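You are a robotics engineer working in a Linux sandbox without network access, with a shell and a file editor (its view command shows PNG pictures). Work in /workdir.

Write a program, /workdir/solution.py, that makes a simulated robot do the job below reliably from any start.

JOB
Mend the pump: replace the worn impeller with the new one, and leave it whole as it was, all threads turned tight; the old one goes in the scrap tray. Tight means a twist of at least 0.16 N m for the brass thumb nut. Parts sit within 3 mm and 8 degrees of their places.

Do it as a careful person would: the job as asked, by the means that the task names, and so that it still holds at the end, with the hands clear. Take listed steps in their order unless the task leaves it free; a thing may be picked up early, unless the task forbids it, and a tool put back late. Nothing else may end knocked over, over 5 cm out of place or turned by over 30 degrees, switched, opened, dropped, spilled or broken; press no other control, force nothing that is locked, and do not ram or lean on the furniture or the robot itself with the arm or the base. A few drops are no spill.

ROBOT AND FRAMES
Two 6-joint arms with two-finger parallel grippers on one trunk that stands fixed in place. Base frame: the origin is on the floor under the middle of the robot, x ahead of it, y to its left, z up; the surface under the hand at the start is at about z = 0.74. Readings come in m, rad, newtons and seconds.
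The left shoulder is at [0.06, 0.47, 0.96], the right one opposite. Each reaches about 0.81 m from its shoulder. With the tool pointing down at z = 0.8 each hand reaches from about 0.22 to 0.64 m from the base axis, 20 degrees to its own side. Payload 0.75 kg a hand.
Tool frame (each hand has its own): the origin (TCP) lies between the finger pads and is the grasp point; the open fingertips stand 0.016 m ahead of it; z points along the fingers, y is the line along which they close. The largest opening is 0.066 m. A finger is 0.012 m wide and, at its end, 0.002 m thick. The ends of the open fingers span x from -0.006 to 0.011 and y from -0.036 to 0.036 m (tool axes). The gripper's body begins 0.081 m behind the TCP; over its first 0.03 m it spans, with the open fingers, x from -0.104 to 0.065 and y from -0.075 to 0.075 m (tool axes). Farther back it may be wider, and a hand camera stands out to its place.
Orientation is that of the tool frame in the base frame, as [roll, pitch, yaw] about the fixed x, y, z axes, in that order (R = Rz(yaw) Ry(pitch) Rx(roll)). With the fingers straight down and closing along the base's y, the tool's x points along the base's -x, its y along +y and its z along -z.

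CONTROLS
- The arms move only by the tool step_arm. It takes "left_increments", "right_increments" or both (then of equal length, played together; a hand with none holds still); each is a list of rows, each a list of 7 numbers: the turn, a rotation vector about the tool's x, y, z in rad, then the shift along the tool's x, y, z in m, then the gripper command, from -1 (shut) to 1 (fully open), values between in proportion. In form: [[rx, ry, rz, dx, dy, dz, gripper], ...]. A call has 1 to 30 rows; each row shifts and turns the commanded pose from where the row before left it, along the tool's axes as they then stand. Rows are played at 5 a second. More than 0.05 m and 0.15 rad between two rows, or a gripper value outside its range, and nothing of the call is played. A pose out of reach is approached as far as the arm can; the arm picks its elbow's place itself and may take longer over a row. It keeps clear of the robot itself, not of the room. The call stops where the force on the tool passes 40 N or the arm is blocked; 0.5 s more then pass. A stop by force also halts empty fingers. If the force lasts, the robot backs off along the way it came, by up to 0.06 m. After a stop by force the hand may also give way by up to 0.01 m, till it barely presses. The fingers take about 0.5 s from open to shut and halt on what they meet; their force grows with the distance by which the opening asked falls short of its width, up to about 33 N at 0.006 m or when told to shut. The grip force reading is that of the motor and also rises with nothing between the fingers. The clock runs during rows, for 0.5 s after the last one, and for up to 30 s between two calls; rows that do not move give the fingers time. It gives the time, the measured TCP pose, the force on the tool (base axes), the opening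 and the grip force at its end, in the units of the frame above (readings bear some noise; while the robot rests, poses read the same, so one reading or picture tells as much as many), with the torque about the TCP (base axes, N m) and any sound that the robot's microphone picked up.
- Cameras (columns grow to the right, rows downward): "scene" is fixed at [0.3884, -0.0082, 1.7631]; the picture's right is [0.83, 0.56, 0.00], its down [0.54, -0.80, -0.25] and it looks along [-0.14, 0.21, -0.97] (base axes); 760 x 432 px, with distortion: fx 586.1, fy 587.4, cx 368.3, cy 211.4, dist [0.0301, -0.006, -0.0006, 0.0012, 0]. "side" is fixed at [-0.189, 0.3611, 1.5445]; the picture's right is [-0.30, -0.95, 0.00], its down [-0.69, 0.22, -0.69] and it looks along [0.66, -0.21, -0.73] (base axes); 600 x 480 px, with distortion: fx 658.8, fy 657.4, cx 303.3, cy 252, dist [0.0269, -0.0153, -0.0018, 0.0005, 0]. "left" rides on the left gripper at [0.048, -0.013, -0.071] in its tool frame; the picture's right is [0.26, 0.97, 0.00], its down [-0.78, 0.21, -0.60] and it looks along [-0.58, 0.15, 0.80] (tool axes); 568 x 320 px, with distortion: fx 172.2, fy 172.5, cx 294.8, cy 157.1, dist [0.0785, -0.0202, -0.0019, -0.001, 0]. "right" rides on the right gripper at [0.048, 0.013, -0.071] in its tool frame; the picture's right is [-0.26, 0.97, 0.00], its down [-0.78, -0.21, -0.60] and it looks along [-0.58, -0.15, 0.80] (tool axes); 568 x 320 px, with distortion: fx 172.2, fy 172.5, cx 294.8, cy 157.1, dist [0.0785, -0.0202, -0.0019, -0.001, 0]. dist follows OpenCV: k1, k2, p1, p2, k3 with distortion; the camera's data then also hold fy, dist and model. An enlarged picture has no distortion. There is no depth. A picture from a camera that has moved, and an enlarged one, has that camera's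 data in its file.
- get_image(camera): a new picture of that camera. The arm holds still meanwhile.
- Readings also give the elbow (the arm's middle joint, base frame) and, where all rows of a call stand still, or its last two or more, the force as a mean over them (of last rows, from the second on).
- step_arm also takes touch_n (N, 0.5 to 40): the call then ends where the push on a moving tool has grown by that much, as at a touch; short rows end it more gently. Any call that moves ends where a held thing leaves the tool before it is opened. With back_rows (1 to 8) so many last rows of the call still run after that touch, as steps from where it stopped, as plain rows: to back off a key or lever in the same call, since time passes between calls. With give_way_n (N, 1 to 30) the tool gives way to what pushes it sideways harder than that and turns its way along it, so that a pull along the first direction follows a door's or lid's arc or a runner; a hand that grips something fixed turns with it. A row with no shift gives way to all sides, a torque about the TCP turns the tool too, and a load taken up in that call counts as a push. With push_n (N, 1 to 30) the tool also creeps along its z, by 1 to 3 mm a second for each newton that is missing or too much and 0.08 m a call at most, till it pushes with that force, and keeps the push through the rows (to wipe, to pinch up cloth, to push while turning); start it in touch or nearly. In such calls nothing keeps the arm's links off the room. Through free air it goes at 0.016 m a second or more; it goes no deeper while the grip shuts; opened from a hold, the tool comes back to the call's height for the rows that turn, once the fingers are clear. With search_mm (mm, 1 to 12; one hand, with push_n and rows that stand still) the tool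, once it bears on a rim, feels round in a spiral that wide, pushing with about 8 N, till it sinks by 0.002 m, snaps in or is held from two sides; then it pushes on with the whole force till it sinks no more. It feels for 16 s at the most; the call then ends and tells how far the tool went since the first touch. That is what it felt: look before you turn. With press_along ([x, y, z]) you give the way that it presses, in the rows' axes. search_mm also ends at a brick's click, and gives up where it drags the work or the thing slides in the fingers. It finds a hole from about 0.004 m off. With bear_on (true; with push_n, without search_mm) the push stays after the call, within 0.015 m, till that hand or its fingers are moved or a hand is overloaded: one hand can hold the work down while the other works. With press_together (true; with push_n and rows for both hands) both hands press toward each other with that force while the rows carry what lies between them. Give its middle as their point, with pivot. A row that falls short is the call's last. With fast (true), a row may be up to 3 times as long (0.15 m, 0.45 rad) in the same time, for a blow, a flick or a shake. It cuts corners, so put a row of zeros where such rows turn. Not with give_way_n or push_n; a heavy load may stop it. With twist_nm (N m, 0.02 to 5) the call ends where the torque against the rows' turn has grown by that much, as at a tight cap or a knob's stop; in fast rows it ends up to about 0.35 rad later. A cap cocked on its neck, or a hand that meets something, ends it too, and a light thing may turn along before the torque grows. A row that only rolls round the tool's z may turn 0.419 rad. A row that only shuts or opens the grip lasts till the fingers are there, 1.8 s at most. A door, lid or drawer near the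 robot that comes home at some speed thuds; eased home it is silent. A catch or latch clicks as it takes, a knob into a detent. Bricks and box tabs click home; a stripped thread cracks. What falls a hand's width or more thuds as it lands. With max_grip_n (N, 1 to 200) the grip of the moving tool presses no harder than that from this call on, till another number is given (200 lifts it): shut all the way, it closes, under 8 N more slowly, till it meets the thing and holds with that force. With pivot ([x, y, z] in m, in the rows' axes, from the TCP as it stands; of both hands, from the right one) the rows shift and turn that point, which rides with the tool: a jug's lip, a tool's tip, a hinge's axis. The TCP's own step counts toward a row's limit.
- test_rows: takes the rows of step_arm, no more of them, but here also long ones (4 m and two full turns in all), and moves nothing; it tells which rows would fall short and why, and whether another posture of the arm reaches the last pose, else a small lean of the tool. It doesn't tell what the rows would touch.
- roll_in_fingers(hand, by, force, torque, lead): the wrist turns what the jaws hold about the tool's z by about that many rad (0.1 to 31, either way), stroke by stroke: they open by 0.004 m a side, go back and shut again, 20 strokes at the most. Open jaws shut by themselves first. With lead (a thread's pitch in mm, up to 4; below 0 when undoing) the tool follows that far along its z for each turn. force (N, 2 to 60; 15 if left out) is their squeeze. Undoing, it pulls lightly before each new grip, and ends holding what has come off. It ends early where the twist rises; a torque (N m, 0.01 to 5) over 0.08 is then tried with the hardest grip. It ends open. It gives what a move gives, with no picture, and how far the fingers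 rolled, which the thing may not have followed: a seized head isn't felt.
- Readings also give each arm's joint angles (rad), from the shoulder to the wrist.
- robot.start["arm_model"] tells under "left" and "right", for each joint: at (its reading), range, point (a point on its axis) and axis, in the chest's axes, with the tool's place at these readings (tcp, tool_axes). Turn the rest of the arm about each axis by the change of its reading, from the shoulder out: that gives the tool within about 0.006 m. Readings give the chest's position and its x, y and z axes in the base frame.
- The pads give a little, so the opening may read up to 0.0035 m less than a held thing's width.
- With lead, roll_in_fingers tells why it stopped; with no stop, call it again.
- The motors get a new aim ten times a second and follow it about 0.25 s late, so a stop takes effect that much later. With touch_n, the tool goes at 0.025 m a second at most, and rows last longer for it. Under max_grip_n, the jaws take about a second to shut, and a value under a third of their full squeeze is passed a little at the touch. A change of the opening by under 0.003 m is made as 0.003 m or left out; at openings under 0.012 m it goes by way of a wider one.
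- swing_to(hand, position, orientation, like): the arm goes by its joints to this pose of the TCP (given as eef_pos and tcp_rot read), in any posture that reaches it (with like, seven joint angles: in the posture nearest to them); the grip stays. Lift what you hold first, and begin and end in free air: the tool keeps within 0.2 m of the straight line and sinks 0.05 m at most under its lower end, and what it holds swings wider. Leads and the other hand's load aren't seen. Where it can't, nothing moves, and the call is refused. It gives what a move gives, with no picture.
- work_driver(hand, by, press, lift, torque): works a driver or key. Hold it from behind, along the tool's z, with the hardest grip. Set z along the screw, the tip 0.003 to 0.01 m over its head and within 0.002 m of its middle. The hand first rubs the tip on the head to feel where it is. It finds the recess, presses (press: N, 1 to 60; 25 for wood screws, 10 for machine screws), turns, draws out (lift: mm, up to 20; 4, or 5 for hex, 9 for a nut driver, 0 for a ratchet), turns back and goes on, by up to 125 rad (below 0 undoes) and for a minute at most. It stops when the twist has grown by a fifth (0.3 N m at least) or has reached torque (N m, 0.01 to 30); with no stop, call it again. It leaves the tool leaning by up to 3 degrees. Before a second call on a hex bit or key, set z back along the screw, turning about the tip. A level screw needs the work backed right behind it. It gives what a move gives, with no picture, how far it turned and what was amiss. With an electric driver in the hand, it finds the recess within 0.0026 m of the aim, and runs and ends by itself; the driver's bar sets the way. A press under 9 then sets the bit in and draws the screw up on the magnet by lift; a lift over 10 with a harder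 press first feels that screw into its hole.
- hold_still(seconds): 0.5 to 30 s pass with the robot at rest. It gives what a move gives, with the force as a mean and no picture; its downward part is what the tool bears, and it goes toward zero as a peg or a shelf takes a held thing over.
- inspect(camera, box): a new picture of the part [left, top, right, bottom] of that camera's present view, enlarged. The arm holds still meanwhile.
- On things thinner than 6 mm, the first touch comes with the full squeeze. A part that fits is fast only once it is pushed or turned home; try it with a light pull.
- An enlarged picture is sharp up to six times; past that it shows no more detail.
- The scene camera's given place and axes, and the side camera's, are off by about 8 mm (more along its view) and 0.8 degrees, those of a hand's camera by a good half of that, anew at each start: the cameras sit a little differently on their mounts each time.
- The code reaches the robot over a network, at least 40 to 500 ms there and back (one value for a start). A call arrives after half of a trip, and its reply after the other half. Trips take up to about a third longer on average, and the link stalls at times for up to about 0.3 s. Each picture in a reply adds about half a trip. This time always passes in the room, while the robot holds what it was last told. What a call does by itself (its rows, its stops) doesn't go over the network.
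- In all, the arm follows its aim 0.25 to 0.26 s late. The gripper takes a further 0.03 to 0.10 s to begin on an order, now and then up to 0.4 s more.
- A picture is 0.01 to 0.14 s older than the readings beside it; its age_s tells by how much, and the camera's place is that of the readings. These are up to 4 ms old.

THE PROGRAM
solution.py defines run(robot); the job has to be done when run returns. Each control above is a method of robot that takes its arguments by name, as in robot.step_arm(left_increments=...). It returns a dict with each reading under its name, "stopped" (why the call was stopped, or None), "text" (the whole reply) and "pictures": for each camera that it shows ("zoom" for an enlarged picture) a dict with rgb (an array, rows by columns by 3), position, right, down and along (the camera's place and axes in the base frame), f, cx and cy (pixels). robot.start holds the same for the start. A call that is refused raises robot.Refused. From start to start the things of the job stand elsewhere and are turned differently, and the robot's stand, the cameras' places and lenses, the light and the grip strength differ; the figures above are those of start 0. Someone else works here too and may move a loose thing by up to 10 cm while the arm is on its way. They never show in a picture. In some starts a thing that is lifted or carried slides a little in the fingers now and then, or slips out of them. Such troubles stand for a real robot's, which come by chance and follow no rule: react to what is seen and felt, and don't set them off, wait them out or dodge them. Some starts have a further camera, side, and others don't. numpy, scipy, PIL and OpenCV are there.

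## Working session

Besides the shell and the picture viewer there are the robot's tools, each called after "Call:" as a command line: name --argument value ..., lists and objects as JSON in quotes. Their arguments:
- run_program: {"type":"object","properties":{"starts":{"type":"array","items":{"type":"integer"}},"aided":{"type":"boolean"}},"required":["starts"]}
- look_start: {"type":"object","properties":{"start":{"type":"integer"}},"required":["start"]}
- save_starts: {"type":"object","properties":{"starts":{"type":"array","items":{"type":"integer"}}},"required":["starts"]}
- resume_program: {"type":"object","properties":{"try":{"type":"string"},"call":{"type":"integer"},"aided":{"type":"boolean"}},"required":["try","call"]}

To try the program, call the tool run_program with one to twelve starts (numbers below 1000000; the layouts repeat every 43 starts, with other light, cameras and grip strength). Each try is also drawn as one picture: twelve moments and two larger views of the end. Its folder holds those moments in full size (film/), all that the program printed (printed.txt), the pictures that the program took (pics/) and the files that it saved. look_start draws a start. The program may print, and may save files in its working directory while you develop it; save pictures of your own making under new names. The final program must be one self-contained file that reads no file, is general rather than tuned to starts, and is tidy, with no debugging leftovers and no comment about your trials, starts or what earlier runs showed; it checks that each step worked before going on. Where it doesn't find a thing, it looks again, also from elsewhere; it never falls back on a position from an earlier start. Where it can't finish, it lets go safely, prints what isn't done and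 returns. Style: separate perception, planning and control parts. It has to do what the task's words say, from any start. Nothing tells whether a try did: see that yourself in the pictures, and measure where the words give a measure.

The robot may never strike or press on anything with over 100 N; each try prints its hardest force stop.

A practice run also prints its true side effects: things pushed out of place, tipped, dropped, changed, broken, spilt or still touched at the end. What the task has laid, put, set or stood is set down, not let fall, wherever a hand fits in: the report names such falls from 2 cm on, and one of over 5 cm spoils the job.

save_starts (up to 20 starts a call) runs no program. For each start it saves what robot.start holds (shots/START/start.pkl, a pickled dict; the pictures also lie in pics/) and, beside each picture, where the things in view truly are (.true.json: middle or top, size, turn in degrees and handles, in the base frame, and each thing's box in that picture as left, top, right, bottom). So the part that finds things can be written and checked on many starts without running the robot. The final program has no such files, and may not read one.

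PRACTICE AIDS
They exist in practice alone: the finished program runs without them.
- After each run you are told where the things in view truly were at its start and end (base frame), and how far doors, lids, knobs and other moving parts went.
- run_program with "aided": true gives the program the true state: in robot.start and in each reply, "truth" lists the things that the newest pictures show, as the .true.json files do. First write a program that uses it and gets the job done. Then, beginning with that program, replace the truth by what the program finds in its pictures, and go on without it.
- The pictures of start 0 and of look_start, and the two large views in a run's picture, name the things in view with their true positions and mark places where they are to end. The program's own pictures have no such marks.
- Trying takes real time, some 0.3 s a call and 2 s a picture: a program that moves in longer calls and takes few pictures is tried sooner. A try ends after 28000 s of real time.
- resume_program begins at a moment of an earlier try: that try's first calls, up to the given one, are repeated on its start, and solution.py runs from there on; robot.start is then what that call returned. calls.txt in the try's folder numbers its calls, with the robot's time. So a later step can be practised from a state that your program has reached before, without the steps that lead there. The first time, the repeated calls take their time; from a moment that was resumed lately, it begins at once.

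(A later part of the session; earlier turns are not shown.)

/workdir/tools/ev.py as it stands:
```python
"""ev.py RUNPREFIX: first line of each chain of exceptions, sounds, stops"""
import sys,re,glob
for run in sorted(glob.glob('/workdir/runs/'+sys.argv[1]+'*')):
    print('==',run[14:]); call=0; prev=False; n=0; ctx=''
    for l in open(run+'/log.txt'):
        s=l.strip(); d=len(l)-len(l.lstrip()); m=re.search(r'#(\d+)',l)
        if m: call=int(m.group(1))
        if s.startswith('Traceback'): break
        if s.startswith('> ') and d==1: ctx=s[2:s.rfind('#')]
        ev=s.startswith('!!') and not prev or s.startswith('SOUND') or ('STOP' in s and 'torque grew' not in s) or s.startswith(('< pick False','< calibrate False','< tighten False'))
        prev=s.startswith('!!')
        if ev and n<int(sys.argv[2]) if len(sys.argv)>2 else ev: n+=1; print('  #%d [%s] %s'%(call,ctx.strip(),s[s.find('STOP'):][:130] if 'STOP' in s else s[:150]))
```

```bash
cd /workdir && cat src/see.py src/arm.py src/find.py
```

```text
from world import *

# ---------------------------------------------------------------------------
# Perception: cameras, and what is found and measured with them. A camera is
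# anything whose look(points) gives a view that is enlarged to these points.
# ---------------------------------------------------------------------------

TILTED_DOUBT = np.array([2 * MM] * 3 + [4 * DEG] * 3)
PUMP_DOUBT = np.array([1.5 * MM] * 3 + [0.4 * DEG] * 3)
GOOD_SUPPORT = 0.45
SURE_SUPPORT = 0.55
TRAY_REDNESS = 15
# A search's grid lies level, stands upright, or is collapsed onto a plumb line.
LEVEL, UPRIGHT, PLUMB = np.eye(3), rot([np.pi / 2, 0, 0]), np.outer(UP, [1, 0, 0])


def take_view(robot, camera, lens, points=None):
    """A new picture; with points, enlarged to the part of the lens's view that holds them."""
    if points is None:
        reply = robot.get_image(camera=camera)
    else:
        size = np.array([lens.width, lens.height])
        pixels = np.clip(lens.project(points), 0, size)
        low, high = pixels.min(axis=0), pixels.max(axis=0)
        span = size * np.clip(((high - low) / size).max(), 1 / 6, 1)
        corner = np.clip((low + high - span) / 2, 0, size - span)
        reply = robot.inspect(camera=camera, box=[int(edge) for edge in np.r_[corner, corner + span]])
    return View(next(iter(reply["pictures"].values())), lens.pose)


class FixedCamera:
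    def __init__(self, robot, name):
        self.robot, self.name = robot, name
        self.lens = View(robot.start["pictures"][name])
        self.correction = np.eye(4)

    def look(self, points=None):
        self.lens.pose = self.correction @ self.lens.given_pose
        view = take_view(self.robot, self.name, self.lens, points)
        view.pose = self.correction @ view.given_pose
        return view


def search_step(reach):
    return max(reach / 12, 1.5 * MM)


def best(fits, least=0.0):
    """The fit with the most merit, or None if none has this much."""
    return max((fit for fit in fits if fit and fit.merit > least), key=lambda fit: fit.merit, default=None)


def fit_near(view, shape, guesses, doubt, reach=0.0, plane=LEVEL):
    """A shape's fit, after a search in a plane round the guesses; None where the picture doesn't bear it out."""
    step, guess = search_step(reach), guesses[0]
    if reach > 0:
        guess = search(view, shape, guesses, level_grid(reach, step) @ plane.T, step)[0]
    fit = fit_shape([view], shape, guess, doubt, np.clip(1.7 * step / pixel_size(view, guess[:3, 3]), 6, 20))
    return fit if fit.support > GOOD_SUPPORT and fit.count > 40 else None


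def find_pump(camera, world, reach):
    """Where a fixed camera sees the assembled pump, within reach of where it is believed to be; or None."""
    pump, step = world.landmark(), 8 * MM
    guesses = [turned(world.pump, turn) for turn in np.arange(-90, 91, 15) * DEG]
    for guess in search(camera.look(), pump, guesses, level_grid(reach, step), step, keep=3):
        view = camera.look(ball(guess[:3, 3] - UP * 0.02, 0.11))
        finer = [turned(guess, turn) for turn in np.arange(-12, 13, 3) * DEG]
        fit = fit_near(view, pump, finer, [8 * MM] * 3 + [1 * DEG] * 2 + [3 * DEG], 0.012)
        if fit and fit.support > SURE_SUPPORT:
            return fit.pose
    return None


def measure(camera, world, thing, guess, reach=0.0, turn=0.0, plane=LEVEL):
    """The fit of a thing that rests within reach of the guess and is turned by so much at most, or None."""
    view = camera.look(thing.outline(guess, reach + 8 * MM))
    view.blinds.append((world.solids(thing), np.eye(4), 0))
    lies = thing.lies(guess, search_step(reach), turn) if reach > 0 else [[guess]]
    fit = best(fit_near(view, thing.shape, lie, thing.doubt if stands(lie[0]) else TILTED_DOUBT, reach, plane)
               for lie in (lies[:1] if world.on_pump(guess) else lies))
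    if fit and thing.shape is IMPELLER and turn > thing.repeat / 2:
        # The vanes repeat twice as often as the square bore does.
        other = fit_near(view, IMPELLER, [turned(fit.pose, thing.repeat)], thing.doubt)
        if other and other.support_of("bore") > fit.support_of("bore"):
            return other
    return fit


def measure_pump(camera, world):
    """The pump's pose as this camera sees it from where it is now, or None."""
    fit = fit_near(camera.look(ball(world.pump[:3, 3], 0.07)), world.landmark(), [world.pump], PUMP_DOUBT)
    return fit and fit.pose


def measure_shaft(camera, world):
    """How the bare shaft stands in the pump's frame, or None."""
    pump = measure_pump(camera, world)
    if pump is None:
        return None
    view = camera.look(ball(pump[:3, 3] + UP * SHAFT_HEIGHT / 2, 0.02))
    doubt = [0.5 * MM] * 3 + [0.3 * DEG] * 2 + [5 * DEG]
    fit = best(fit_near(view, SHAFT, [turned(pump, turn)], doubt) for turn in np.arange(-45, 45, 10) * DEG)
    return fit and pose_of(rotation=rot_z(yaw_of(inverse(pump) @ fit.pose)))


def measure_hold(arm, world):
    """The pose, in the tool's frame, of the part that the arm holds, or None. It may have slid or turned there."""
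    part, reach = arm.load, 9 * MM
    view = arm.look(part.outline(arm.pose @ arm.hold, 8 * MM))
    view.blinds = view.blinds[:1] + [(world.solids(), np.eye(4), -2 * MM)]
    guess, pads = view.tool @ arm.hold, view.tool[:3, :3] @ UPRIGHT
    turnings = part.turnings(guess, search_step(reach), 15 * DEG)
    fit = best([fit_near(view, part.shape, [guess], TILTED_DOUBT),
                fit_near(view, part.shape, turnings, TILTED_DOUBT, reach, pads)])
    return fit and inverse(view.tool) @ part.aligned(fit.pose, guess)


def seek(camera, world, thing, around, reach):
    """Search the table round a place for a thing, and check each candidate in an enlarged view; a fit or None."""
    start = pose_of([*around[:2], TABLE_LEVEL], world.table[:3, :3])
    step = np.clip(thing.radius / 12, 3 * MM, 12 * MM)
    shifts, solids = level_grid(reach, step), world.solids(thing)
    middles = thing.middle(start) + shifts
    view = camera.look(middles if reach < 0.2 else None)
    view.blinds.append((solids, np.eye(4), 0))
    if thing is world.tray:
        allowed = view.pick(view.smooth, middles + mm(42, 0, 0))[:, 1] > TRAY_REDNESS
    else:
        allowed = (solids.distance(middles, 0.01) > 0.004) & (view.shows(middles) | (thing is world.leaflet))
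    guesses = sum(thing.lies(start, step, 40 * DEG if thing is world.leaflet else np.pi), [])
    turn = np.pi if isinstance(thing, Part) else 8 * DEG
    return best((measure(camera, world, thing, guess, 3 * step, turn)
                 for guess in search(view, thing.shape, guesses, shifts[allowed], step, keep=3)), SURE_SUPPORT)


def map_table(view, centre):
    """Cells of the table's plane, and for each how far the bare table reaches around it."""
    cell = 4 * MM
    steps = np.arange(-110, 111) * cell
    cells = centre + np.stack(np.meshgrid(steps, steps, [0]), axis=-1).reshape(-1, 3)
    shades = np.log(cv2.GaussianBlur(view.rgb.astype(np.float32), (0, 0), 1.2) + 4)
    shades = view.pick(shades, cells).reshape(len(steps), len(steps), 3)
    tint = shades - shades.mean(axis=2, keepdims=True)
    contrast = cv2.morphologyEx(shades.mean(axis=2), cv2.MORPH_GRADIENT, np.ones((3, 3)))
    plain = (contrast < 0.09) & view.shows(cells).reshape(contrast.shape)
    beside_pump = np.abs(np.hypot(*np.meshgrid(steps, steps)) - 0.135) < 0.025
    plain &= np.linalg.norm(tint - np.median(tint[beside_pump & plain], axis=0), axis=2) < 0.07
    plain = cv2.morphologyEx(plain.astype(np.uint8), cv2.MORPH_OPEN, np.ones((3, 3)))
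    patches = cv2.connectedComponents(plain, connectivity=4)[1]
    shares = np.bincount(patches[beside_pump & (plain > 0)])
    bare = np.isin(patches, np.flatnonzero(shares > 0.1 * shares.sum())).astype(np.uint8)
    room = (cv2.distanceTransform(np.pad(bare, 1), cv2.DIST_L2, 5)[1:-1, 1:-1] + 2 * bare) * cell
    return cells.reshape(tint.shape)[::4, ::4].reshape(-1, 3), room[::4, ::4].ravel()
from plan import *

# ---------------------------------------------------------------------------
# Control: one arm with its gripper and camera
# ---------------------------------------------------------------------------

FIRM_GRIP = 60


class Mishap(Exception):
    """A step went wrong in a way that another attempt may put right."""


class Impasse(Exception):
    """The job can't be finished."""


class Arm:
    """Poses are true poses of the tool; joints are as the motors report them, aim as they are commanded.

    load is the part in the fingers, hold its pose in the tool's frame, width what the fingers are made ready for.
    """

    def __init__(self, robot, side):
        self.robot, self.side = robot, side
        self.chain = Chain(robot.start, side)
        self.read(robot.start)
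        self.lens = View(robot.start["pictures"][side])
        self.read_mount = inverse(self.chain.forward(self.joints)) @ self.lens.given_pose
        self.calibration = Calibration(self.chain, self.read_mount)
        self.aim = self.resting_aim()
        self.asked_opening = FULL_OPENING
        self.load = self.hold = None
        self.width = FULL_OPENING - FINGER_PLAY
        self.setbacks, self.pairs = [], []

    def read(self, reply):
        angles = reply[self.side + "_tcp_rot"]
        pose = pose_of(reply[self.side + "_eef_pos"], Rotation.from_euler("xyz", angles).as_matrix())
        self.joints = self.chain.inverse(pose)
        self.opening = reply[self.side + "_grip_width"]
        self.upthrust = reply[self.side + "_ft_force"][2]
        self.twist = -pose[:3, 2] @ reply[self.side + "_torque"]
        self.reply = reply

    @property
    def pose(self):
        return self.calibration.tool(self.joints)

    def friction(self, joints):
        """How far each joint's aim must lead before the joint moves: (downward, upward)."""
        reach = length(self.chain.forward(joints)[:2, 3] - self.chain.shoulder[:2])
        half = np.array([3.1, 8 + 24 * reach, 6.3, 2.2, 3.6, 2.2]) * 1e-3
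        sag = np.array([0, -35 * reach, -3, 0, 0, 0]) * 1e-3
        return sag - half, sag + half

    def resting_aim(self):
        return self.joints + np.mean(self.friction(self.joints), axis=0)

    def play(self, aims, **options):
        """Send aims for the joints as rows. A stop ends the series, and its reason is returned."""
        steps = []
        for before, after in zip([self.aim] + list(aims), aims):
            twist = twist_between(self.chain.forward(before), self.chain.forward(after))
            count = int(max(length(twist[:3]) / 0.045, length(twist[3:]) / 0.145)) + 1
            poses = [self.chain.forward(before + (after - before) * k / count) for k in range(count + 1)]
            steps += [inverse(first) @ second for first, second in zip(poses, poses[1:])]
        grip = float(np.clip(2 * self.asked_opening / FULL_OPENING - 1, -1, 1))
        rows = [[*map(float, rot_vector(step[:3, :3])), *map(float, step[:3, 3]), grip] for step in steps]
        for batch in np.array_split(rows, (len(rows) + 29) // 30):
            self.read(self.robot.step_arm(**{self.side + "_increments": batch.tolist()}, **options))
            stopped = self.reply["stopped"] or ("out of reach" in self.reply["text"] and "the arm fell short")
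            if stopped:
                self.aim = self.resting_aim()
                return stopped
        self.aim = np.array(aims[-1])
        return None

    def follow(self, path, free=True, **options):
        """Go through a list of joint positions, leading each joint by its friction; free: touching nothing."""
        start, before, lead, aims = self.joints, self.joints, self.aim - self.joints, []
        heading = np.zeros(6)
        for joints in path:
            low, high = self.friction(joints)
            step = joints - before
            heading = np.where(np.abs(step) > 1e-4, np.sign(step), heading)
            lead = np.where(heading > 0, np.maximum(high, lead), np.where(heading < 0, np.minimum(low, lead), lead))
            aims.append(joints + lead)
            before = joints
        stopped = self.play(aims + aims[-1:] * 2, **options)
        if free and not stopped:
            sliding = heading * (self.joints - (path[-3] if len(path) > 2 else start)) > 3e-3
            self.aim += 0.6 * sliding * (self.joints + np.where(heading > 0, high, low) - self.aim)
        return stopped

    def go(self, path, free=True):
        """Follow a path that must not end in a stop or with the load gone."""
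        stopped = self.follow(path, free)
        if self.load is not None and not self.grips():
            raise Mishap(f"the {self.load.name} left the fingers")
        if stopped:
            raise Mishap(stopped)

    def move(self, pose, step=0.02, free=True):
        self.go(self.calibration.line(self.pose, pose, step), free)

    def arc(self, start, centre, angle, rise=0.0):
        """Joint positions that swing the tool from a pose round an upright axis."""
        shares, offset = np.linspace(0, 1, int(abs(angle) / 0.135) + 2)[1:], shifted(start, -centre)
        return [self.calibration.joints(pose_of(centre + UP * rise * share, rot_z(angle * share)) @ offset)
                for share in shares]

    def settle(self, pose, tolerance=0.5 * MM, height=1.0 * MM):
        """Friction makes the joints land a little off: nudge the fewest of them until the tool is there."""
        scale = np.array([tolerance, tolerance, height, 0.7 * DEG, 0.7 * DEG, 0.7 * DEG])
        for attempt in range(25):
            miss = twist_between(self.pose, pose) / scale
            if max(length(miss[:2]), abs(miss[2]), length(miss[3:5]), abs(miss[5])) < 1 + max(attempt - 12, 0) / 8:
                break
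            effect = np.column_stack([twist_between(self.pose, self.calibration.tool(self.joints + 1e-5 * joint))
                                      for joint in np.eye(6)]) / 1e-5 / scale[:, None]
            plans = []
            for chosen in list(itertools.product((0, 1), repeat=6))[1:]:
                change = np.linalg.lstsq(effect * chosen, miss, rcond=None)[0] * chosen
                scatter = np.sum((effect * chosen * 1.2e-3) ** 2)
                plans.append((np.sum((effect @ change - miss) ** 2) + scatter, chosen, change))
            self.go([self.joints + min(plans)[2]])
        self.relax()

    def relax(self):
        """Aim where the joints are, so that they neither creep nor press."""
        self.play([self.resting_aim()] * 2)

    def open(self, opening):
        self.asked_opening = opening
        self.play([self.aim] * 2)

    def make_ready(self, width):
        self.width = width
        self.open(width + FINGER_PLAY)

    def shut(self):
        self.asked_opening = 0.0
        self.play([self.aim] * 2, max_grip_n=FIRM_GRIP)

    def grips(self):
        return abs(self.opening - self.width) < 3.5 * MM

    def take(self, part):
        """Count a part as held; the pads have centred it between them."""
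        self.load, self.hold, part.pose = part, inverse(self.pose) @ part.pose, None
        self.hold[1, 3] -= part.middle(self.hold)[1]

    def let_go(self):
        if self.load is not None:
            self.load.pose, self.load = levelled(self.pose @ self.hold), None
        self.make_ready(self.width)

    def look(self, points=None):
        """A picture of the hand's camera, enlarged to the given points of the world."""
        self.lens.pose = self.calibration.camera(self.joints)
        view = take_view(self.robot, self.side, self.lens, points)
        view.joints = self.joints_in(view)
        view.tool = self.calibration.tool(view.joints)
        view.pose = view.tool @ self.calibration.mount
        view.blinds = [(finger_shape(self.opening), view.tool, 1.2 * MM)]
        if self.load is not None:
            view.blinds.append((self.load.shape, view.tool @ self.hold, 1.2 * MM))
        return view

    def joints_in(self, view):
        """The joints at the moment of a picture. Its given place differs from the readings by two fixed shifts."""
        read, given = self.chain.forward(self.joints), view.given_pose @ inverse(self.read_mount)
        self.pairs.append((np.c_[read[:3, :3], np.eye(3)], given[:3, 3] - read[:3, 3]))
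        terms, gaps = map(np.concatenate, zip(*self.pairs))
        shifts = np.linalg.solve(terms.T @ terms + 0.01 * np.eye(6), terms.T @ gaps)
        return self.chain.inverse(shifted(given, -self.pairs[-1][0] @ shifts))
from parts import *

# ---------------------------------------------------------------------------
# Perception: finding a shape whose place is only roughly known
# ---------------------------------------------------------------------------


class EdgeMap:
    """For each of eight directions, how near each pixel lies to an edge that faces that way."""

    WAYS = 8

    def __init__(self, view, slack):
        self.view = view
        across = cv2.Sobel(view.smooth, cv2.CV_32F, 1, 0, scale=1 / 8)
        downward = cv2.Sobel(view.smooth, cv2.CV_32F, 0, 1, scale=1 / 8)
        xx, xy, yy = [(a * b).sum(axis=2) for a, b in ((across, across), (across, downward), (downward, downward))]
        facing = 0.5 * np.arctan2(2 * xy, xx - yy)
        slope = np.sqrt(xx + yy) / (0.5 + np.minimum(view.smooth[..., 0], 60) / 100)
        strength = slope ** 3 / (slope ** 3 + 1.3 ** 3)
        size = 2 * int(round(slack)) + 1
        layers = []
        for way in range(self.WAYS):
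            layer = strength * np.cos(facing - np.pi * way / self.WAYS) ** 8
            layer = cv2.dilate(layer.astype(np.float32), cv2.getStructuringElement(cv2.MORPH_ELLIPSE, (size, size)))
            layers.append(cv2.GaussianBlur(layer, (0, 0), 0.4 + slack / 2))
        layers = np.array(layers)
        self.layers = layers - 0.5 * np.roll(layers, self.WAYS // 2, axis=0)

    def scores(self, shape, pose, shifts, near, count=160):
        """How well the shape's edges are met with the shape at this pose plus each of the shifts."""
        view = self.view
        eye = apply(inverse(pose), view.pose[:3, 3])
        points, tangents, _ = shape.edges_from(eye)
        seen = ~shape.hides(eye, points)
        points, tangents = apply(pose, points[seen]), tangents[seen] @ pose[:3, :3].T
        if near:
            seen = view.shows(points)
            points, tangents = points[seen], tangents[seen]
        total = np.zeros(len(shifts))
        chosen = np.unique(np.linspace(0, len(points) - 1, min(count, len(points))).astype(int))
        for point, tangent in zip(points[chosen], tangents[chosen]):
            along = view.project(point + 1e-4 * tangent) - view.project(point)
            way = int(round(np.arctan2(along[0], -along[1]) / np.pi * self.WAYS)) % self.WAYS
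            pixels = view.project(point + shifts)
            inside = view.inside(pixels)
            columns, rows = np.rint(pixels[inside]).astype(int).T
            total[inside] += self.layers[way, rows, columns]
        return total / max(len(chosen), 1)


def level_grid(reach, step):
    """Horizontal shifts that cover a disc."""
    line = np.arange(-reach, reach + step / 2, step)
    shifts = np.array([(x, y, 0) for x in line for y in line])
    return shifts[np.linalg.norm(shifts, axis=1) <= reach + 1e-9]


def pixel_size(view, point):
    return max(apply(inverse(view.pose), point)[2], 0.05) / view.focal[0]


def search(view, shape, guesses, shifts, step, keep=1):
    """The best places for a shape, best first: any of the guessed poses, moved by shifts that lie a step apart."""
    if len(shifts) == 0:
        return []
    edges = EdgeMap(view, 0.5 * step / pixel_size(view, guesses[0][:3, 3]))
    scores = np.array([edges.scores(shape, guess, shifts, near=np.abs(shifts).max() < 0.05) for guess in guesses])
    top, found = scores.max(axis=0), []
    while len(found) < keep and top.max() > -1:
        at = top.argmax()
        found.append(shifted(guesses[scores[:, at].argmax()], shifts[at]))
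        top[np.linalg.norm(shifts - shifts[at], axis=1) < 25 * MM] = -1
    return found
```

```bash
cd /workdir && python tools/lg.py 029_start35 | cut -c1-170 | tail -90; cat runs/029_start35/printed.txt; ls runs/029_start35 runs/029_start35/film
```

```text
  fit 9 imp sup 0.73 n 700 m 0.73 bore 0.32 [430.9 248.4 741.2 y28 t0.2] moved [-0.1 -0.   0.3  0.   0.1  0. ]
  fit 10 imp sup 0.19 n 97 m 0.33 bore nan [329.5 169.3 740.1 y-7 t0.1] moved [ 2.1 -2.2  0.1 -0.1  0.  -1.2]
  fit 11 imp sup 0.07 n 291 m 0.24 bore 0.15 [326.5 94.7 740.6 y-42 t0.0] moved [ 2.1  1.2  0.6 -0.   0.  -8.2]
 < seek 0.76 [431.0 248.4 741.0 y-17 t0.1] 9s
< survey None 21s
STEP 1 calibrate the arms #22
> calibrate_arms  #22
 > calibrate  left #22
  > find_mount left #22
   fit 12 fingers sup 0.17 n 367 m 0.18  [-0.7 -3.6 87.3 y-75 t36.7] moved [-1.8 -1.3  1.7 -0.  -0.3 -0. ]
  > travel  left [327.8 172.1 1014.0 y-45 t180.0] 0.045 #28
   truth spa pump leafl (0.71, 0.161, 0.873) -91.0 0
  > sight_pump  left 0.045 #30
   fit 13 pump sup 0.73 n 2227 m 0.73  [377.6 145.3 835.0 y3 t2.9] moved [ 2.5 -1.9 -9.  -0.6  2.9  3. ]
  < sight_pump True
  > travel  left [338.5 161.5 964.0 y-45 t180.0] 0.03 #31
  > sight_pump  left 0.025 #32
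   fit 14 pump sup 0.73 n 1906 m 0.70  [364.5 134.4 844.4 y0 t0.1] moved [ 0.6  0.5  0.4  0.1  0.  -0. ]
  < sight_pump True
  > travel  left [335.4 242.6 903.4 y-75 t135.0] 0.03 #33
  > sight_pump  left 0.025 #35
   fit 15 pump sup 0.41 n 1728 m 0.40  [364.7 125.6 844.9 y1 t3.2] moved [-1.3  6.3  0.9  3.2 -0.5  1. ]
  < sight_pump False
  > travel  left [257.4 164.6 903.4 y-15 t135.0] 0.03 #36
  > sight_pump  left 0.025 #39
   fit 16 pump sup 0.44 n 1742 m 0.43  [378.1 141.6 847.3 y-1 t0.4] moved [-6.6  1.5  3.3 -0.2  0.4 -1. ]
  < sight_pump False
  > travel  left [441.9 214.0 903.4 y-135 t135.0] 0.03 #40
  > sight_pump  left 0.025 #44
   fit 17 pump sup 0.41 n 1404 m 0.40  [350.1 139.5 846.3 y1 t1.0] moved [2.8 3.5 2.3 0.1 1.  0.3]
  < sight_pump False
  > travel  left [285.9 58.0 903.4 y45 t135.0] 0.03 #45
  > sight_pump  left 0.025 #48
   fit 18 pump sup 0.42 n 1793 m 0.41  [369.0 153.0 843.8 y-0 t1.6] moved [ 0.9  0.3 -0.2  0.2 -1.6 -0.2]
  < sight_pump False
  > travel  left [320.6 211.0 934.6 y-60 t153.0] 0.03 #49
  > sight_pump  left 0.025 #52
   fit 19 pump sup 0.76 n 1859 m 0.72  [361.6 133.9 850.0 y0 t0.4] moved [-4.4  4.2  6.  -0.2  0.4 -0. ]
  < sight_pump True
 < calibrate False 3s
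 > calibrate  right #53
  > find_mount right #53
   fit 20 fingers sup 0.90 n 330 m 0.80  [-0.6 -0.4 77.5 y-105 t36.6] moved [-2.1  1.9 -7.6 -0.2  0.   0.3]
  > travel  right [302.6 29.8 972.3 y60 t153.0] 0.045 #59
   > stow  #59
    > travel  left [276.7 508.2 1060.0 y10 t180.0] 0.02 #59
  > sight_pump  right 0.045 #63
   fit 21 pump sup 0.76 n 2093 m 0.75  [381.5 148.4 841.2 y1 t2.9] moved [ 2.6  1.2 -2.8 -1.9 -2.2  0.6]
  < sight_pump True
  > travel  right [314.1 49.7 919.9 y60 t144.0] 0.03 #64
  > sight_pump  right 0.025 #65
   fit 22 pump sup 0.75 n 1808 m 0.70  [361.9 137.8 844.4 y0 t0.3] moved [ 0.1 -0.3  0.4  0.1  0.2  0.3]
  < sight_pump True
  > travel  right [392.5 29.5 903.4 y105 t135.0] 0.03 #66
  > sight_pump  right 0.025 #68
   fit 23 pump sup 0.74 n 1519 m 0.68  [365.3 135.5 843.8 y-0 t0.3] moved [-0.7 -0.5 -0.2 -0.2 -0.2 -0.3]
  < sight_pump True
  > travel  right [230.7 100.3 918.2 y15 t135.0] 0.03 #69
  > sight_pump  right 0.025 #71
   fit 24 pump sup 0.74 n 1681 m 0.68  [364.0 136.2 844.3 y0 t0.2] moved [ 0.1  0.2  0.3  0.2 -0.2 -0.1]
  < sight_pump True
  > travel  right [318.7 -32.7 938.0 y75 t135.0] 0.03 #72
  > sight_pump  right 0.025 #75
   fit 25 pump sup 0.75 n 1843 m 0.70  [364.2 136.0 843.7 y0 t0.1] moved [ 0.3 -0.  -0.3 -0.  -0.   0.1]
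  < sight_pump True
  > travel  right [240.4 12.5 938.0 y45 t135.0] 0.03 #76
  > sight_pump  right 0.025 #78
   fit 26 pump sup 0.74 n 1730 m 0.69  [364.3 135.9 844.2 y0 t0.0] moved [ 0.3 -0.1  0.2  0.  -0.   0.1]
  < sight_pump True
  > travel  right [341.5 52.4 934.6 y75 t153.0] 0.03 #79
  > sight_pump  right 0.025 #81
   fit 27 pump sup 0.76 n 1776 m 0.71  [363.9 136.1 844.5 y0 t0.1] moved [ 0.   0.1  0.5 -0.1  0.  -0. ]
  < sight_pump True
 < calibrate True 4s
STEP 2 choose a place for the cover #82
> carry  cover True #82
< carry Carry(17.69 right [-2.8 -4.9 56.5 y60 t130.0] 0.0315 False [547.9 -144.0 740.0 y15 t0.0])
STEP 3 take off the far nut #82
> take_off  far nut #82
 > unscrew  far nut #82
  > reach  far nut 1 #82
   > stroke  far nut #82
   !! reach Impasse the far nut is out of reach
  !! unscrew Impasse the far nut is out of reach
 !! take_off Impasse the far nut is out of reach
> withdraw  #82
 > back_off  #82
 > back_off  #85
 > stow  #88
  > travel  right [276.7 -508.2 1060.0 y-10 t180.0] 0.02 #88
Stopped, because the far nut is out of reach. Not done: take off the far nut; take off the left nut; take off the right nut; take off the cover; lay the worn impeller in the tray; look at the shaft; fit the new impeller; fit the cover; screw on the far nut; screw on the left nut; screw on the right nut.
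calls 91 cpu 30
runs/029_start35:
calls.txt
film
film.png
log.pkl
log.txt
pics
printed.txt
solution.py

runs/029_start35/film:
00_0s.png
01_18s.png
02_30s.png
03_40s.png
04_58s.png
05_78s.png
06_113s.png
07_144s.png
08_179s.png
09_214s.png
10_262s.png
11_308s.png
```

```bash
cd /workdir && python tools/ev.py 029 | cut -c1-210
```

```text
== 029_start34
  #713 [deliver  Carry(7.408 left [-0.1 0.2 57.7 y-60 t160.0] 0.0315 False [458.9 319.6 740.0 y45 t0.0])] SOUND DROP cover from [436. 102. 898.] r 106 [([0.481, 0.129, 0.771], 123)]
  #713 [deliver  Carry(7.408 left [-0.1 0.2 57.7 y-60 t160.0] 0.0315 False [458.9 319.6 740.0 y45 t0.0])] !! set_down Mishap dropped
  #849 [seek right  cover [ 0.561 -0.115  0.74 ] 0.15] !! find Impasse the cover is not to be found
== 029_start35
  #52 [calibrate  left] < calibrate False 3s
  #82 [unscrew  far nut] !! reach Impasse the far nut is out of reach
== 029_start36
  #400 [bring  left nut True] SOUND DROP left nut from [310. 183. 790.] r 152 [([0.295, 0.091, 0.756], 0), ([0.302, 0.168, 0.756], 0), ([0.407, 0.053, 0.868], 0)]
  #400 [bring  left nut True] !! set_down Mishap dropped
  #602 [deliver  Carry(5.624 left [1.2 -1.2 57.0 y-45 t170.0] 0.0315 False [404.9 361.3 740.0 y30 t0.0])] SOUND DROP cover from [453. 185. 903.] r 72 [([0.418, 0.23, 0.769], 125)]
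  #602 [deliver  Carry(5.624 left [1.2 -1.2 57.0 y-45 t170.0] 0.0315 False [404.9 361.3 740.0 y30 t0.0])] !! set_down Mishap dropped
  #723 [seek right  cover [ 0.578 -0.032  0.74 ] 0.15] !! find Impasse the cover is not to be found
== 029_start37
  #242 [bring  far nut True] SOUND DROP far nut from [354.  57. 925.] r 74 [([0.385, 0.068, 0.861], 0), ([0.407, 0.147, 0.868], 0), ([0.407, 0.053, 0.868], 0)]
  #242 [bring  far nut True] !! set_down Mishap dropped
  #469 [unscrew  right nut] SOUND heard: thud
  #653 [deliver  Carry(5.785 left [1.2 -1.2 57.0 y-45 t170.0] 0.0315 False [363.0 340.2 740.0 y30 t0.0])] SOUND DROP cover from [422. 116. 895.] r 24 [([0.42, 0.098, 0.88], 11)]
  #653 [deliver  Carry(5.785 left [1.2 -1.2 57.0 y-45 t170.0] 0.0315 False [363.0 340.2 740.0 y30 t0.0])] !! set_down Mishap dropped
  #666 [pick  cover Carry(5.816 left [1.2 -1.2 57.0 y-45 t170.0] 0.0315 False [363.0 340.2 740.0 y-15 t0.0])] !! come_down Mishap the fingers met something
  #680 [pick  cover Carry(5.975 left [1.7 0.0 57.0 y0 t170.0] 0.0315 False [363.0 340.2 740.0 y-60 t0.0])] !! locate Mishap the cover is not where it was
  #701 [pick  cover Carry(6.047 left [-0.4 -1.6 57.0 y-105 t170.0] 0.0315 False [363.0 340.2 740.0 y45 t0.0])] !! locate Mishap the cover is not where it was
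  #775 [deliver  Carry(4.226 right [-2.0 -3.4 34.4 y60 t140.0] 0.0176 True None)] SOUND heard: thud
  #776 [deliver  Carry(4.226 right [-2.0 -3.4 34.4 y60 t140.0] 0.0176 True None)] SOUND DROP worn impeller from [ 428. -207.  855.] r 300 [([0.439, -0.199, 0.758], 0)]
  #776 [deliver  Carry(4.226 right [-2.0 -3.4 34.4 y60 t140.0] 0.0176 True None)] !! lay_in_tray Mishap dropped
  #808 [deliver  Carry(0.2624 left [1.7 0.0 34.0 y0 t170.0] 0.0176 True None)] SOUND heard: thud
  #809 [deliver  Carry(0.2624 left [1.7 0.0 34.0 y0 t170.0] 0.0176 True None)] SOUND DROP new impeller from [497. 186. 848.] r 122 [([0.519, 0.216, 0.754], 0)]
  #809 [deliver  Carry(0.2624 left [1.7 0.0 34.0 y0 t170.0] 0.0176 True None)] !! slide_on Mishap dropped
  #913 [deliver  Carry(0.5228 left [0.0 5.2 55.8 y90 t170.0] 0.0315 True None)] SOUND DROP cover from [403. 254. 888.] r 163 [([0.395, 0.286, 0.768], 0)]
  #913 [deliver  Carry(0.5228 left [0.0 5.2 55.8 y90 t170.0] 0.0315 True None)] !! slide_on Mishap dropped
  #962 [righting  far nut] !! bring Mishap the far nut is out of reach
  #991 [deliver  Carry(19.33 right [-4.3 -7.6 16.7 y60 t34.6] 0.0216 False None)] SOUND DROP far nut from [ 279. -121.  790.] r 255 [([0.302, -0.075, 0.75], 78), ([0.295, 0.041, 0.756], 0), ([0.294, 0.168, 0.75
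  #991 [deliver  Carry(19.33 right [-4.3 -7.6 16.7 y60 t34.6] 0.0216 False None)] !! set_down Mishap dropped
== 029_start38
  #350 [bring  far nut True] SOUND DROP far nut from [515. 163. 777.] r 183 [([0.512, 0.134, 0.756], 0), ([0.357, 0.097, 0.868], 0), ([0.357, 0.003, 0.868], 0)]
  #350 [bring  far nut True] !! set_down Mishap dropped
  #690 [bring  right nut True] SOUND heard: thud, thud
  #691 [bring  right nut True] SOUND DROP right nut from [358. -12. 875.] r 67 [([0.512, 0.134, 0.756], 0), ([0.437, 0.184, 0.756], 0), ([0.368, -0.051, 0.751], 90)]
  #691 [bring  right nut True] !! set_down Mishap dropped
  #742 [deliver  Carry(7.007 left [1.2 -1.2 57.0 y-45 t170.0] 0.0315 False [472.7 318.0 740.0 y30 t0.0])] SOUND heard: thud
  #743 [deliver  Carry(7.007 left [1.2 -1.2 57.0 y-45 t170.0] 0.0315 False [472.7 318.0 740.0 y30 t0.0])] SOUND DROP cover from [470. 272. 896.] r 240 [([0.47, 0.24, 0.768], 0)]
  #743 [deliver  Carry(7.007 left [1.2 -1.2 57.0 y-45 t170.0] 0.0315 False [472.7 318.0 740.0 y30 t0.0])] !! set_down Mishap dropped
  #777 [deliver  Carry(1.833 right [-0.3 -1.1 34.8 y75 t155.0] 0.0176 True None)] SOUND DROP worn impeller from [382.  25. 882.] r 32 [([0.389, 0.021, 0.869], 29)]
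  #777 [deliver  Carry(1.833 right [-0.3 -1.1 34.8 y75 t155.0] 0.0176 True None)] !! lay_in_tray Mishap dropped
  #802 [pick  worn impeller Carry(2.338 right [-0.3 -1.1 34.8 y75 t155.0] 0.0176 True None)] !! locate Mishap the worn impeller is not where it was
  #826 [pick  worn impeller Carry(2.523 right [-0.0 -8.2 31.3 y-90 t150.0] 0.0176 True None)] !! locate Mishap the worn impeller is not where it was
  #850 [pick  worn impeller Carry(2.89 right [-0.8 -2.9 34.7 y75 t145.0] 0.0176 True None)] !! locate Mishap the worn impeller is not where it was
  #874 [pick  worn impeller Carry(3.513 right [-1.5 -1.5 34.8 y45 t150.0] 0.0176 True None)] !! locate Mishap the worn impeller is not where it was
  #898 [pick  worn impeller Carry(3.537 right [-0.0 -8.2 31.3 y-90 t150.0] 0.0176 True None)] !! locate Mishap the worn impeller is not where it was
  #922 [pick  worn impeller Carry(3.875 right [-7.1 -4.1 31.3 y-150 t150.0] 0.0176 True None)] !! locate Mishap the worn impeller is not where it was
== 029_start39
  #241 [bring  far nut True] SOUND heard: thud
  #242 [bring  far nut True] SOUND DROP far nut from [427. 126. 851.] r 95 [([0.532, 0.201, 0.75], 78), ([0.357, 0.097, 0.868], 0), ([0.357, 0.003, 0.868], 0)]
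  #242 [bring  far nut True] !! set_down Mishap dropped
  #374 [bring  left nut True] SOUND DROP left nut from [358. 249. 799.] r 210 [([0.532, 0.201, 0.75], 78), ([0.356, 0.241, 0.756], 0), ([0.357, 0.003, 0.868], 0)]
  #374 [bring  left nut True] !! set_down Mishap dropped
  #590 [deliver  Carry(6.79 left [0.8 -1.4 57.0 y-60 t170.0] 0.0315 False [472.1 337.1 740.0 y45 t0.0])] SOUND heard: thud
  #591 [deliver  Carry(6.79 left [0.8 -1.4 57.0 y-60 t170.0] 0.0315 False [472.1 337.1 740.0 y45 t0.0])] SOUND DROP cover from [472. 336. 839.] r 308 [([0.462, 0.343, 0.768], 0)]
  #591 [deliver  Carry(6.79 left [0.8 -1.4 57.0 y-60 t170.0] 0.0315 False [472.1 337.1 740.0 y45 t0.0])] !! set_down Mishap dropped
  #657 [deliver  Carry(0.2638 left [-0.0 -1.7 34.0 y-90 t170.0] 0.0176 True None)] SOUND DROP new impeller from [358. 176. 831.] r 137 [([0.352, 0.184, 0.754], 0)]
  #657 [deliver  Carry(0.2638 left [-0.0 -1.7 34.0 y-90 t170.0] 0.0176 True None)] !! slide_on Mishap dropped
  #738 [deliver  Carry(0.1997 left [0.8 -1.4 57.0 y-60 t170.0] 0.0315 True None)] SOUND DROP cover from [475. 338. 833.] r 311 [([0.463, 0.35, 0.768], 0)]
  #738 [deliver  Carry(0.1997 left [0.8 -1.4 57.0 y-60 t170.0] 0.0315 True None)] !! slide_on Mishap dropped
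  #752 [pick  cover Carry(0.3632 left [1.6 -0.4 57.0 y-15 t170.0] 0.0315 True None)] !! locate Mishap the cover is not where it was
  #897 [deliver  Carry(9.872e-06 left [2.5 -2.5 37.8 y-45 t180.0] 0.0216 True None)] SOUND DROP left nut from [372. 188. 806.] r 147 [([0.431, 0.05, 0.874], 0), ([0.364, 0.215, 0.756], 0), ([0.36, -0.081, 0.756
  #897 [deliver  Carry(9.872e-06 left [2.5 -2.5 37.8 y-45 t180.0] 0.0216 True None)] !! slide_on Mishap dropped
== 029_start40
  #514 [deliver  Carry(6.181 left [1.8 -1.8 56.5 y-45 t175.0] 0.0315 False [552.0 377.4 740.0 y30 t0.0])] SOUND DROP cover from [468. 185. 891.] r 122 [([0.46, 0.204, 0.769], 125)]
  #514 [deliver  Carry(6.181 left [1.8 -1.8 56.5 y-45 t175.0] 0.0315 False [552.0 377.4 740.0 y30 t0.0])] !! set_down Mishap dropped
  #622 [seek right  cover [ 0.594 -0.03   0.74 ] 0.15] !! find Impasse the cover is not to be found
== 029_start41
  #814 [deliver  Carry(2.558 right [-1.1 -1.8 34.8 y60 t150.0] 0.0176 True None)] SOUND DROP worn impeller from [ 452. -185.  851.] r 231 [([0.458, -0.031, 0.758], 8)]
  #814 [deliver  Carry(2.558 right [-1.1 -1.8 34.8 y60 t150.0] 0.0176 True None)] !! lay_in_tray Mishap dropped
  #969 [deliver  Carry(0.6225 left [0.5 -0.5 57.4 y-45 t165.0] 0.0315 True None)] SOUND DROP cover from [328. 242. 832.] r 217 [([0.338, 0.247, 0.768], 0)]
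  #969 [deliver  Carry(0.6225 left [0.5 -0.5 57.4 y-45 t165.0] 0.0315 True None)] !! slide_on Mishap dropped
  #1079 [deliver  Carry(1.565 left [-0.1 0.2 39.7 y-75 t160.0] 0.0216 True None)] SOUND DROP far nut from [276.  16. 820.] r 143 [([0.292, 0.026, 0.756], 0), ([0.294, 0.107, 0.756], 0), ([0.357, -0.098, 0.756],
  #1079 [deliver  Carry(1.565 left [-0.1 0.2 39.7 y-75 t160.0] 0.0216 True None)] !! slide_on Mishap dropped
  #1248 [deliver  Carry(1.057 right [-0.2 -0.2 39.7 y45 t160.0] 0.0216 True None)] SOUND DROP right nut from [392. -11. 880.] r 59 [([0.481, 0.05, 0.874], 0), ([0.407, 0.097, 0.874], 0), ([0.417, -0.077, 0.75],
  #1248 [deliver  Carry(1.057 right [-0.2 -0.2 39.7 y45 t160.0] 0.0216 True None)] !! slide_on Mishap dropped
  #1263 [pick  right nut Carry(1.311 left [-0.6 1.0 39.8 y-60 t155.0] 0.0216 True None)] !! locate Mishap the right nut is not where it was
  #1284 [pick  right nut Carry(1.564 right [-1.8 -1.1 39.8 y30 t150.0] 0.0216 True None)] !! locate Mishap the right nut is not where it was
== 029_start42
  #344 [bring  left nut True] SOUND heard: thud
  #345 [bring  left nut True] SOUND DROP left nut from [307. 203. 827.] r 115 [([0.292, -0.04, 0.756], 0), ([0.322, 0.186, 0.756], 0), ([0.357, 0.053, 0.868], 0)]
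  #345 [bring  left nut True] !! set_down Mishap dropped
  #514 [deliver  Carry(6.715 left [1.8 -1.8 56.5 y-45 t175.0] 0.0315 False [493.4 405.3 740.0 y30 t0.0])] SOUND DROP cover from [374. 109. 894.] r 1 [([0.375, 0.1, 0.872], 0)]
  #514 [deliver  Carry(6.715 left [1.8 -1.8 56.5 y-45 t175.0] 0.0315 False [493.4 405.3 740.0 y30 t0.0])] !! set_down Mishap dropped
  #571 [deliver  Carry(3.275 right [-1.5 -2.6 34.7 y60 t145.0] 0.0176 True None)] SOUND heard: thud
  #572 [deliver  Carry(3.275 right [-1.5 -2.6 34.7 y60 t145.0] 0.0176 True None)] SOUND DROP worn impeller from [392.  39. 880.] r 73 [([0.39, -0.06, 0.754], 0)]
  #572 [deliver  Carry(3.275 right [-1.5 -2.6 34.7 y60 t145.0] 0.0176 True None)] !! lay_in_tray Mishap dropped
  #657 [deliver  Carry(0.07883 left [-0.0 -2.6 33.5 y-90 t175.0] 0.0176 True None)] SOUND DROP new impeller from [355. 276. 853.] r 167 [([0.361, 0.266, 0.754], 0)]
  #657 [deliver  Carry(0.07883 left [-0.0 -2.6 33.5 y-90 t175.0] 0.0176 True None)] !! slide_on Mishap dropped
  #761 [deliver  Carry(0.04001 left [1.3 -2.2 56.5 y-60 t175.0] 0.0315 True None)] SOUND DROP cover from [493. 405. 830.] r 319 [([0.493, 0.393, 0.768], 0)]
  #761 [deliver  Carry(0.04001 left [1.3 -2.2 56.5 y-60 t175.0] 0.0315 True None)] !! slide_on Mishap dropped
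== 029_start44
  #219 [bring  far nut True] STOP stopped in row 5 (left hand): the held thing left the tool; the commanded pose is now the measured one
  #219 [bring  far nut True] !! pick Mishap the far nut left the fingers
  #414 [bring  left nut True] SOUND DROP left nut from [371. 205. 877.] r 54 [([0.308, 0.3, 0.756], 0), ([0.385, 0.21, 0.853], 73), ([0.357, 0.103, 0.868], 0)]
  #414 [bring  left nut True] !! set_down Mishap dropped
  #578 [seek right  left nut [ 0.497 -0.012  0.74 ] 0.15] !! find Impasse the left nut is not to be found
== 029_start46
  #270 [bring  far nut True] SOUND heard: thud
  #271 [bring  far nut True] SOUND DROP far nut from [447. -72. 868.] r 75 [([0.523, -0.259, 0.75], 78), ([0.357, -0.003, 0.868], 0), ([0.357, -0.097, 0.868], 0)]
  #271 [bring  far nut True] !! set_down Mishap dropped
  #775 [deliver  Carry(7.42 left [-0.6 1.0 57.8 y-60 t155.0] 0.0315 False [417.5 236.2 740.0 y0 t0.0])] SOUND DROP cover from [428. 112. 902.] r 163 [([0.424, 0.093, 0.768], 0)]
  #775 [deliver  Carry(7.42 left [-0.6 1.0 57.8 y-60 t155.0] 0.0315 False [417.5 236.2 740.0 y0 t0.0])] !! set_down Mishap dropped
  #852 [deliver  Carry(1.865 left [-0.5 2.0 34.8 y-75 t150.0] 0.0176 True None)] SOUND DROP new impeller from [548.  87. 828.] r 215 [([0.574, 0.112, 0.754], 0)]
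  #852 [deliver  Carry(1.865 left [-0.5 2.0 34.8 y-75 t150.0] 0.0176 True None)] !! slide_on Mishap dropped
  #1018 [deliver  Carry(12.65 right [-10.1 0.1 30.9 y-1 t92.3] 0.0216 False None)] SOUND DROP far nut from [ 476. -206.  783.] r 190 [([0.516, -0.184, 0.75], 78), ([0.323, 0.083, 0.756], 0), ([0.308, -0.202, 0.
  #1018 [deliver  Carry(12.65 right [-10.1 0.1 30.9 y-1 t92.3] 0.0216 False None)] !! set_down Mishap dropped
  #1091 [pick  far nut Carry(5.842 right [-3.6 -0.0 37.3 y0 t142.1] 0.0216 False None)] STOP stopped in row 3 (right hand): the force on the tool passed its limit at 40 N (the readings are from after the stop);
  #1091 [pick  far nut Carry(5.842 right [-3.6 -0.0 37.3 y0 t142.1] 0.0216 False None)] !! come_down Mishap stopped in row 3 (right hand): the force on the tool passed its limit at 40 N (the readings are from a
== 029_start49
  #419 [bring  left nut True] SOUND DROP left nut from [348. 112. 885.] r 54 [([0.295, 0.153, 0.756], 0), ([0.278, 0.31, 0.75], 78), ([0.407, 0.053, 0.868], 0)]
  #419 [bring  left nut True] !! set_down Mishap dropped
  #653 [deliver  Carry(6.495 left [1.2 -1.2 57.0 y-45 t170.0] 0.0315 False [426.1 405.3 740.0 y30 t0.0])] SOUND DROP cover from [435. 196. 898.] r 93 [([0.474, 0.376, 0.768], 0)]
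  #653 [deliver  Carry(6.495 left [1.2 -1.2 57.0 y-45 t170.0] 0.0315 False [426.1 405.3 740.0 y30 t0.0])] !! set_down Mishap dropped
  #715 [deliver  Carry(4.097 right [-2.0 -3.4 34.4 y60 t140.0] 0.0176 True None)] SOUND heard: thud
  #716 [deliver  Carry(4.097 right [-2.0 -3.4 34.4 y60 t140.0] 0.0176 True None)] SOUND DROP worn impeller from [414. -49. 873.] r 159 [([0.458, -0.026, 0.754], 0)]
  #716 [deliver  Carry(4.097 right [-2.0 -3.4 34.4 y60 t140.0] 0.0176 True None)] !! lay_in_tray Mishap dropped
  #783 [deliver  Carry(0.3002 left [-0.0 -1.7 34.0 y-90 t170.0] 0.0176 True None)] SOUND DROP new impeller from [404. 111. 897.] r 2 [([0.557, 0.301, 0.757], 135)]
  #783 [deliver  Carry(0.3002 left [-0.0 -1.7 34.0 y-90 t170.0] 0.0176 True None)] !! slide_on Mishap dropped
  #798 [pick  new impeller Carry(0.927 left [1.8 1.8 33.5 y45 t175.0] 0.0176 True None)] !! locate Mishap the new impeller is not where it was
  #822 [pick  new impeller Carry(0.5578 left [1.7 0.0 34.0 y0 t170.0] 0.0176 True None)] !! locate Mishap the new impeller is not where it was
  #846 [pick  new impeller Carry(0.7657 left [-5.2 0.0 32.8 y180 t170.0] 0.0176 True None)] !! locate Mishap the new impeller is not where it was
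  #870 [pick  new impeller Carry(1.54 left [1.2 -1.2 34.0 y-45 t170.0] 0.0176 True None)] !! locate Mishap the new impeller is not where it was
  #895 [pick  new impeller Carry(2.064 left [-7.5 0.0 31.9 y180 t155.0] 0.0176 True None)] !! locate Mishap the new impeller is not where it was
  #919 [pick  new impeller Carry(2.147 left [-2.0 0.5 34.8 y-15 t150.0] 0.0176 True None)] !! locate Mishap the new impeller is not where it was
```

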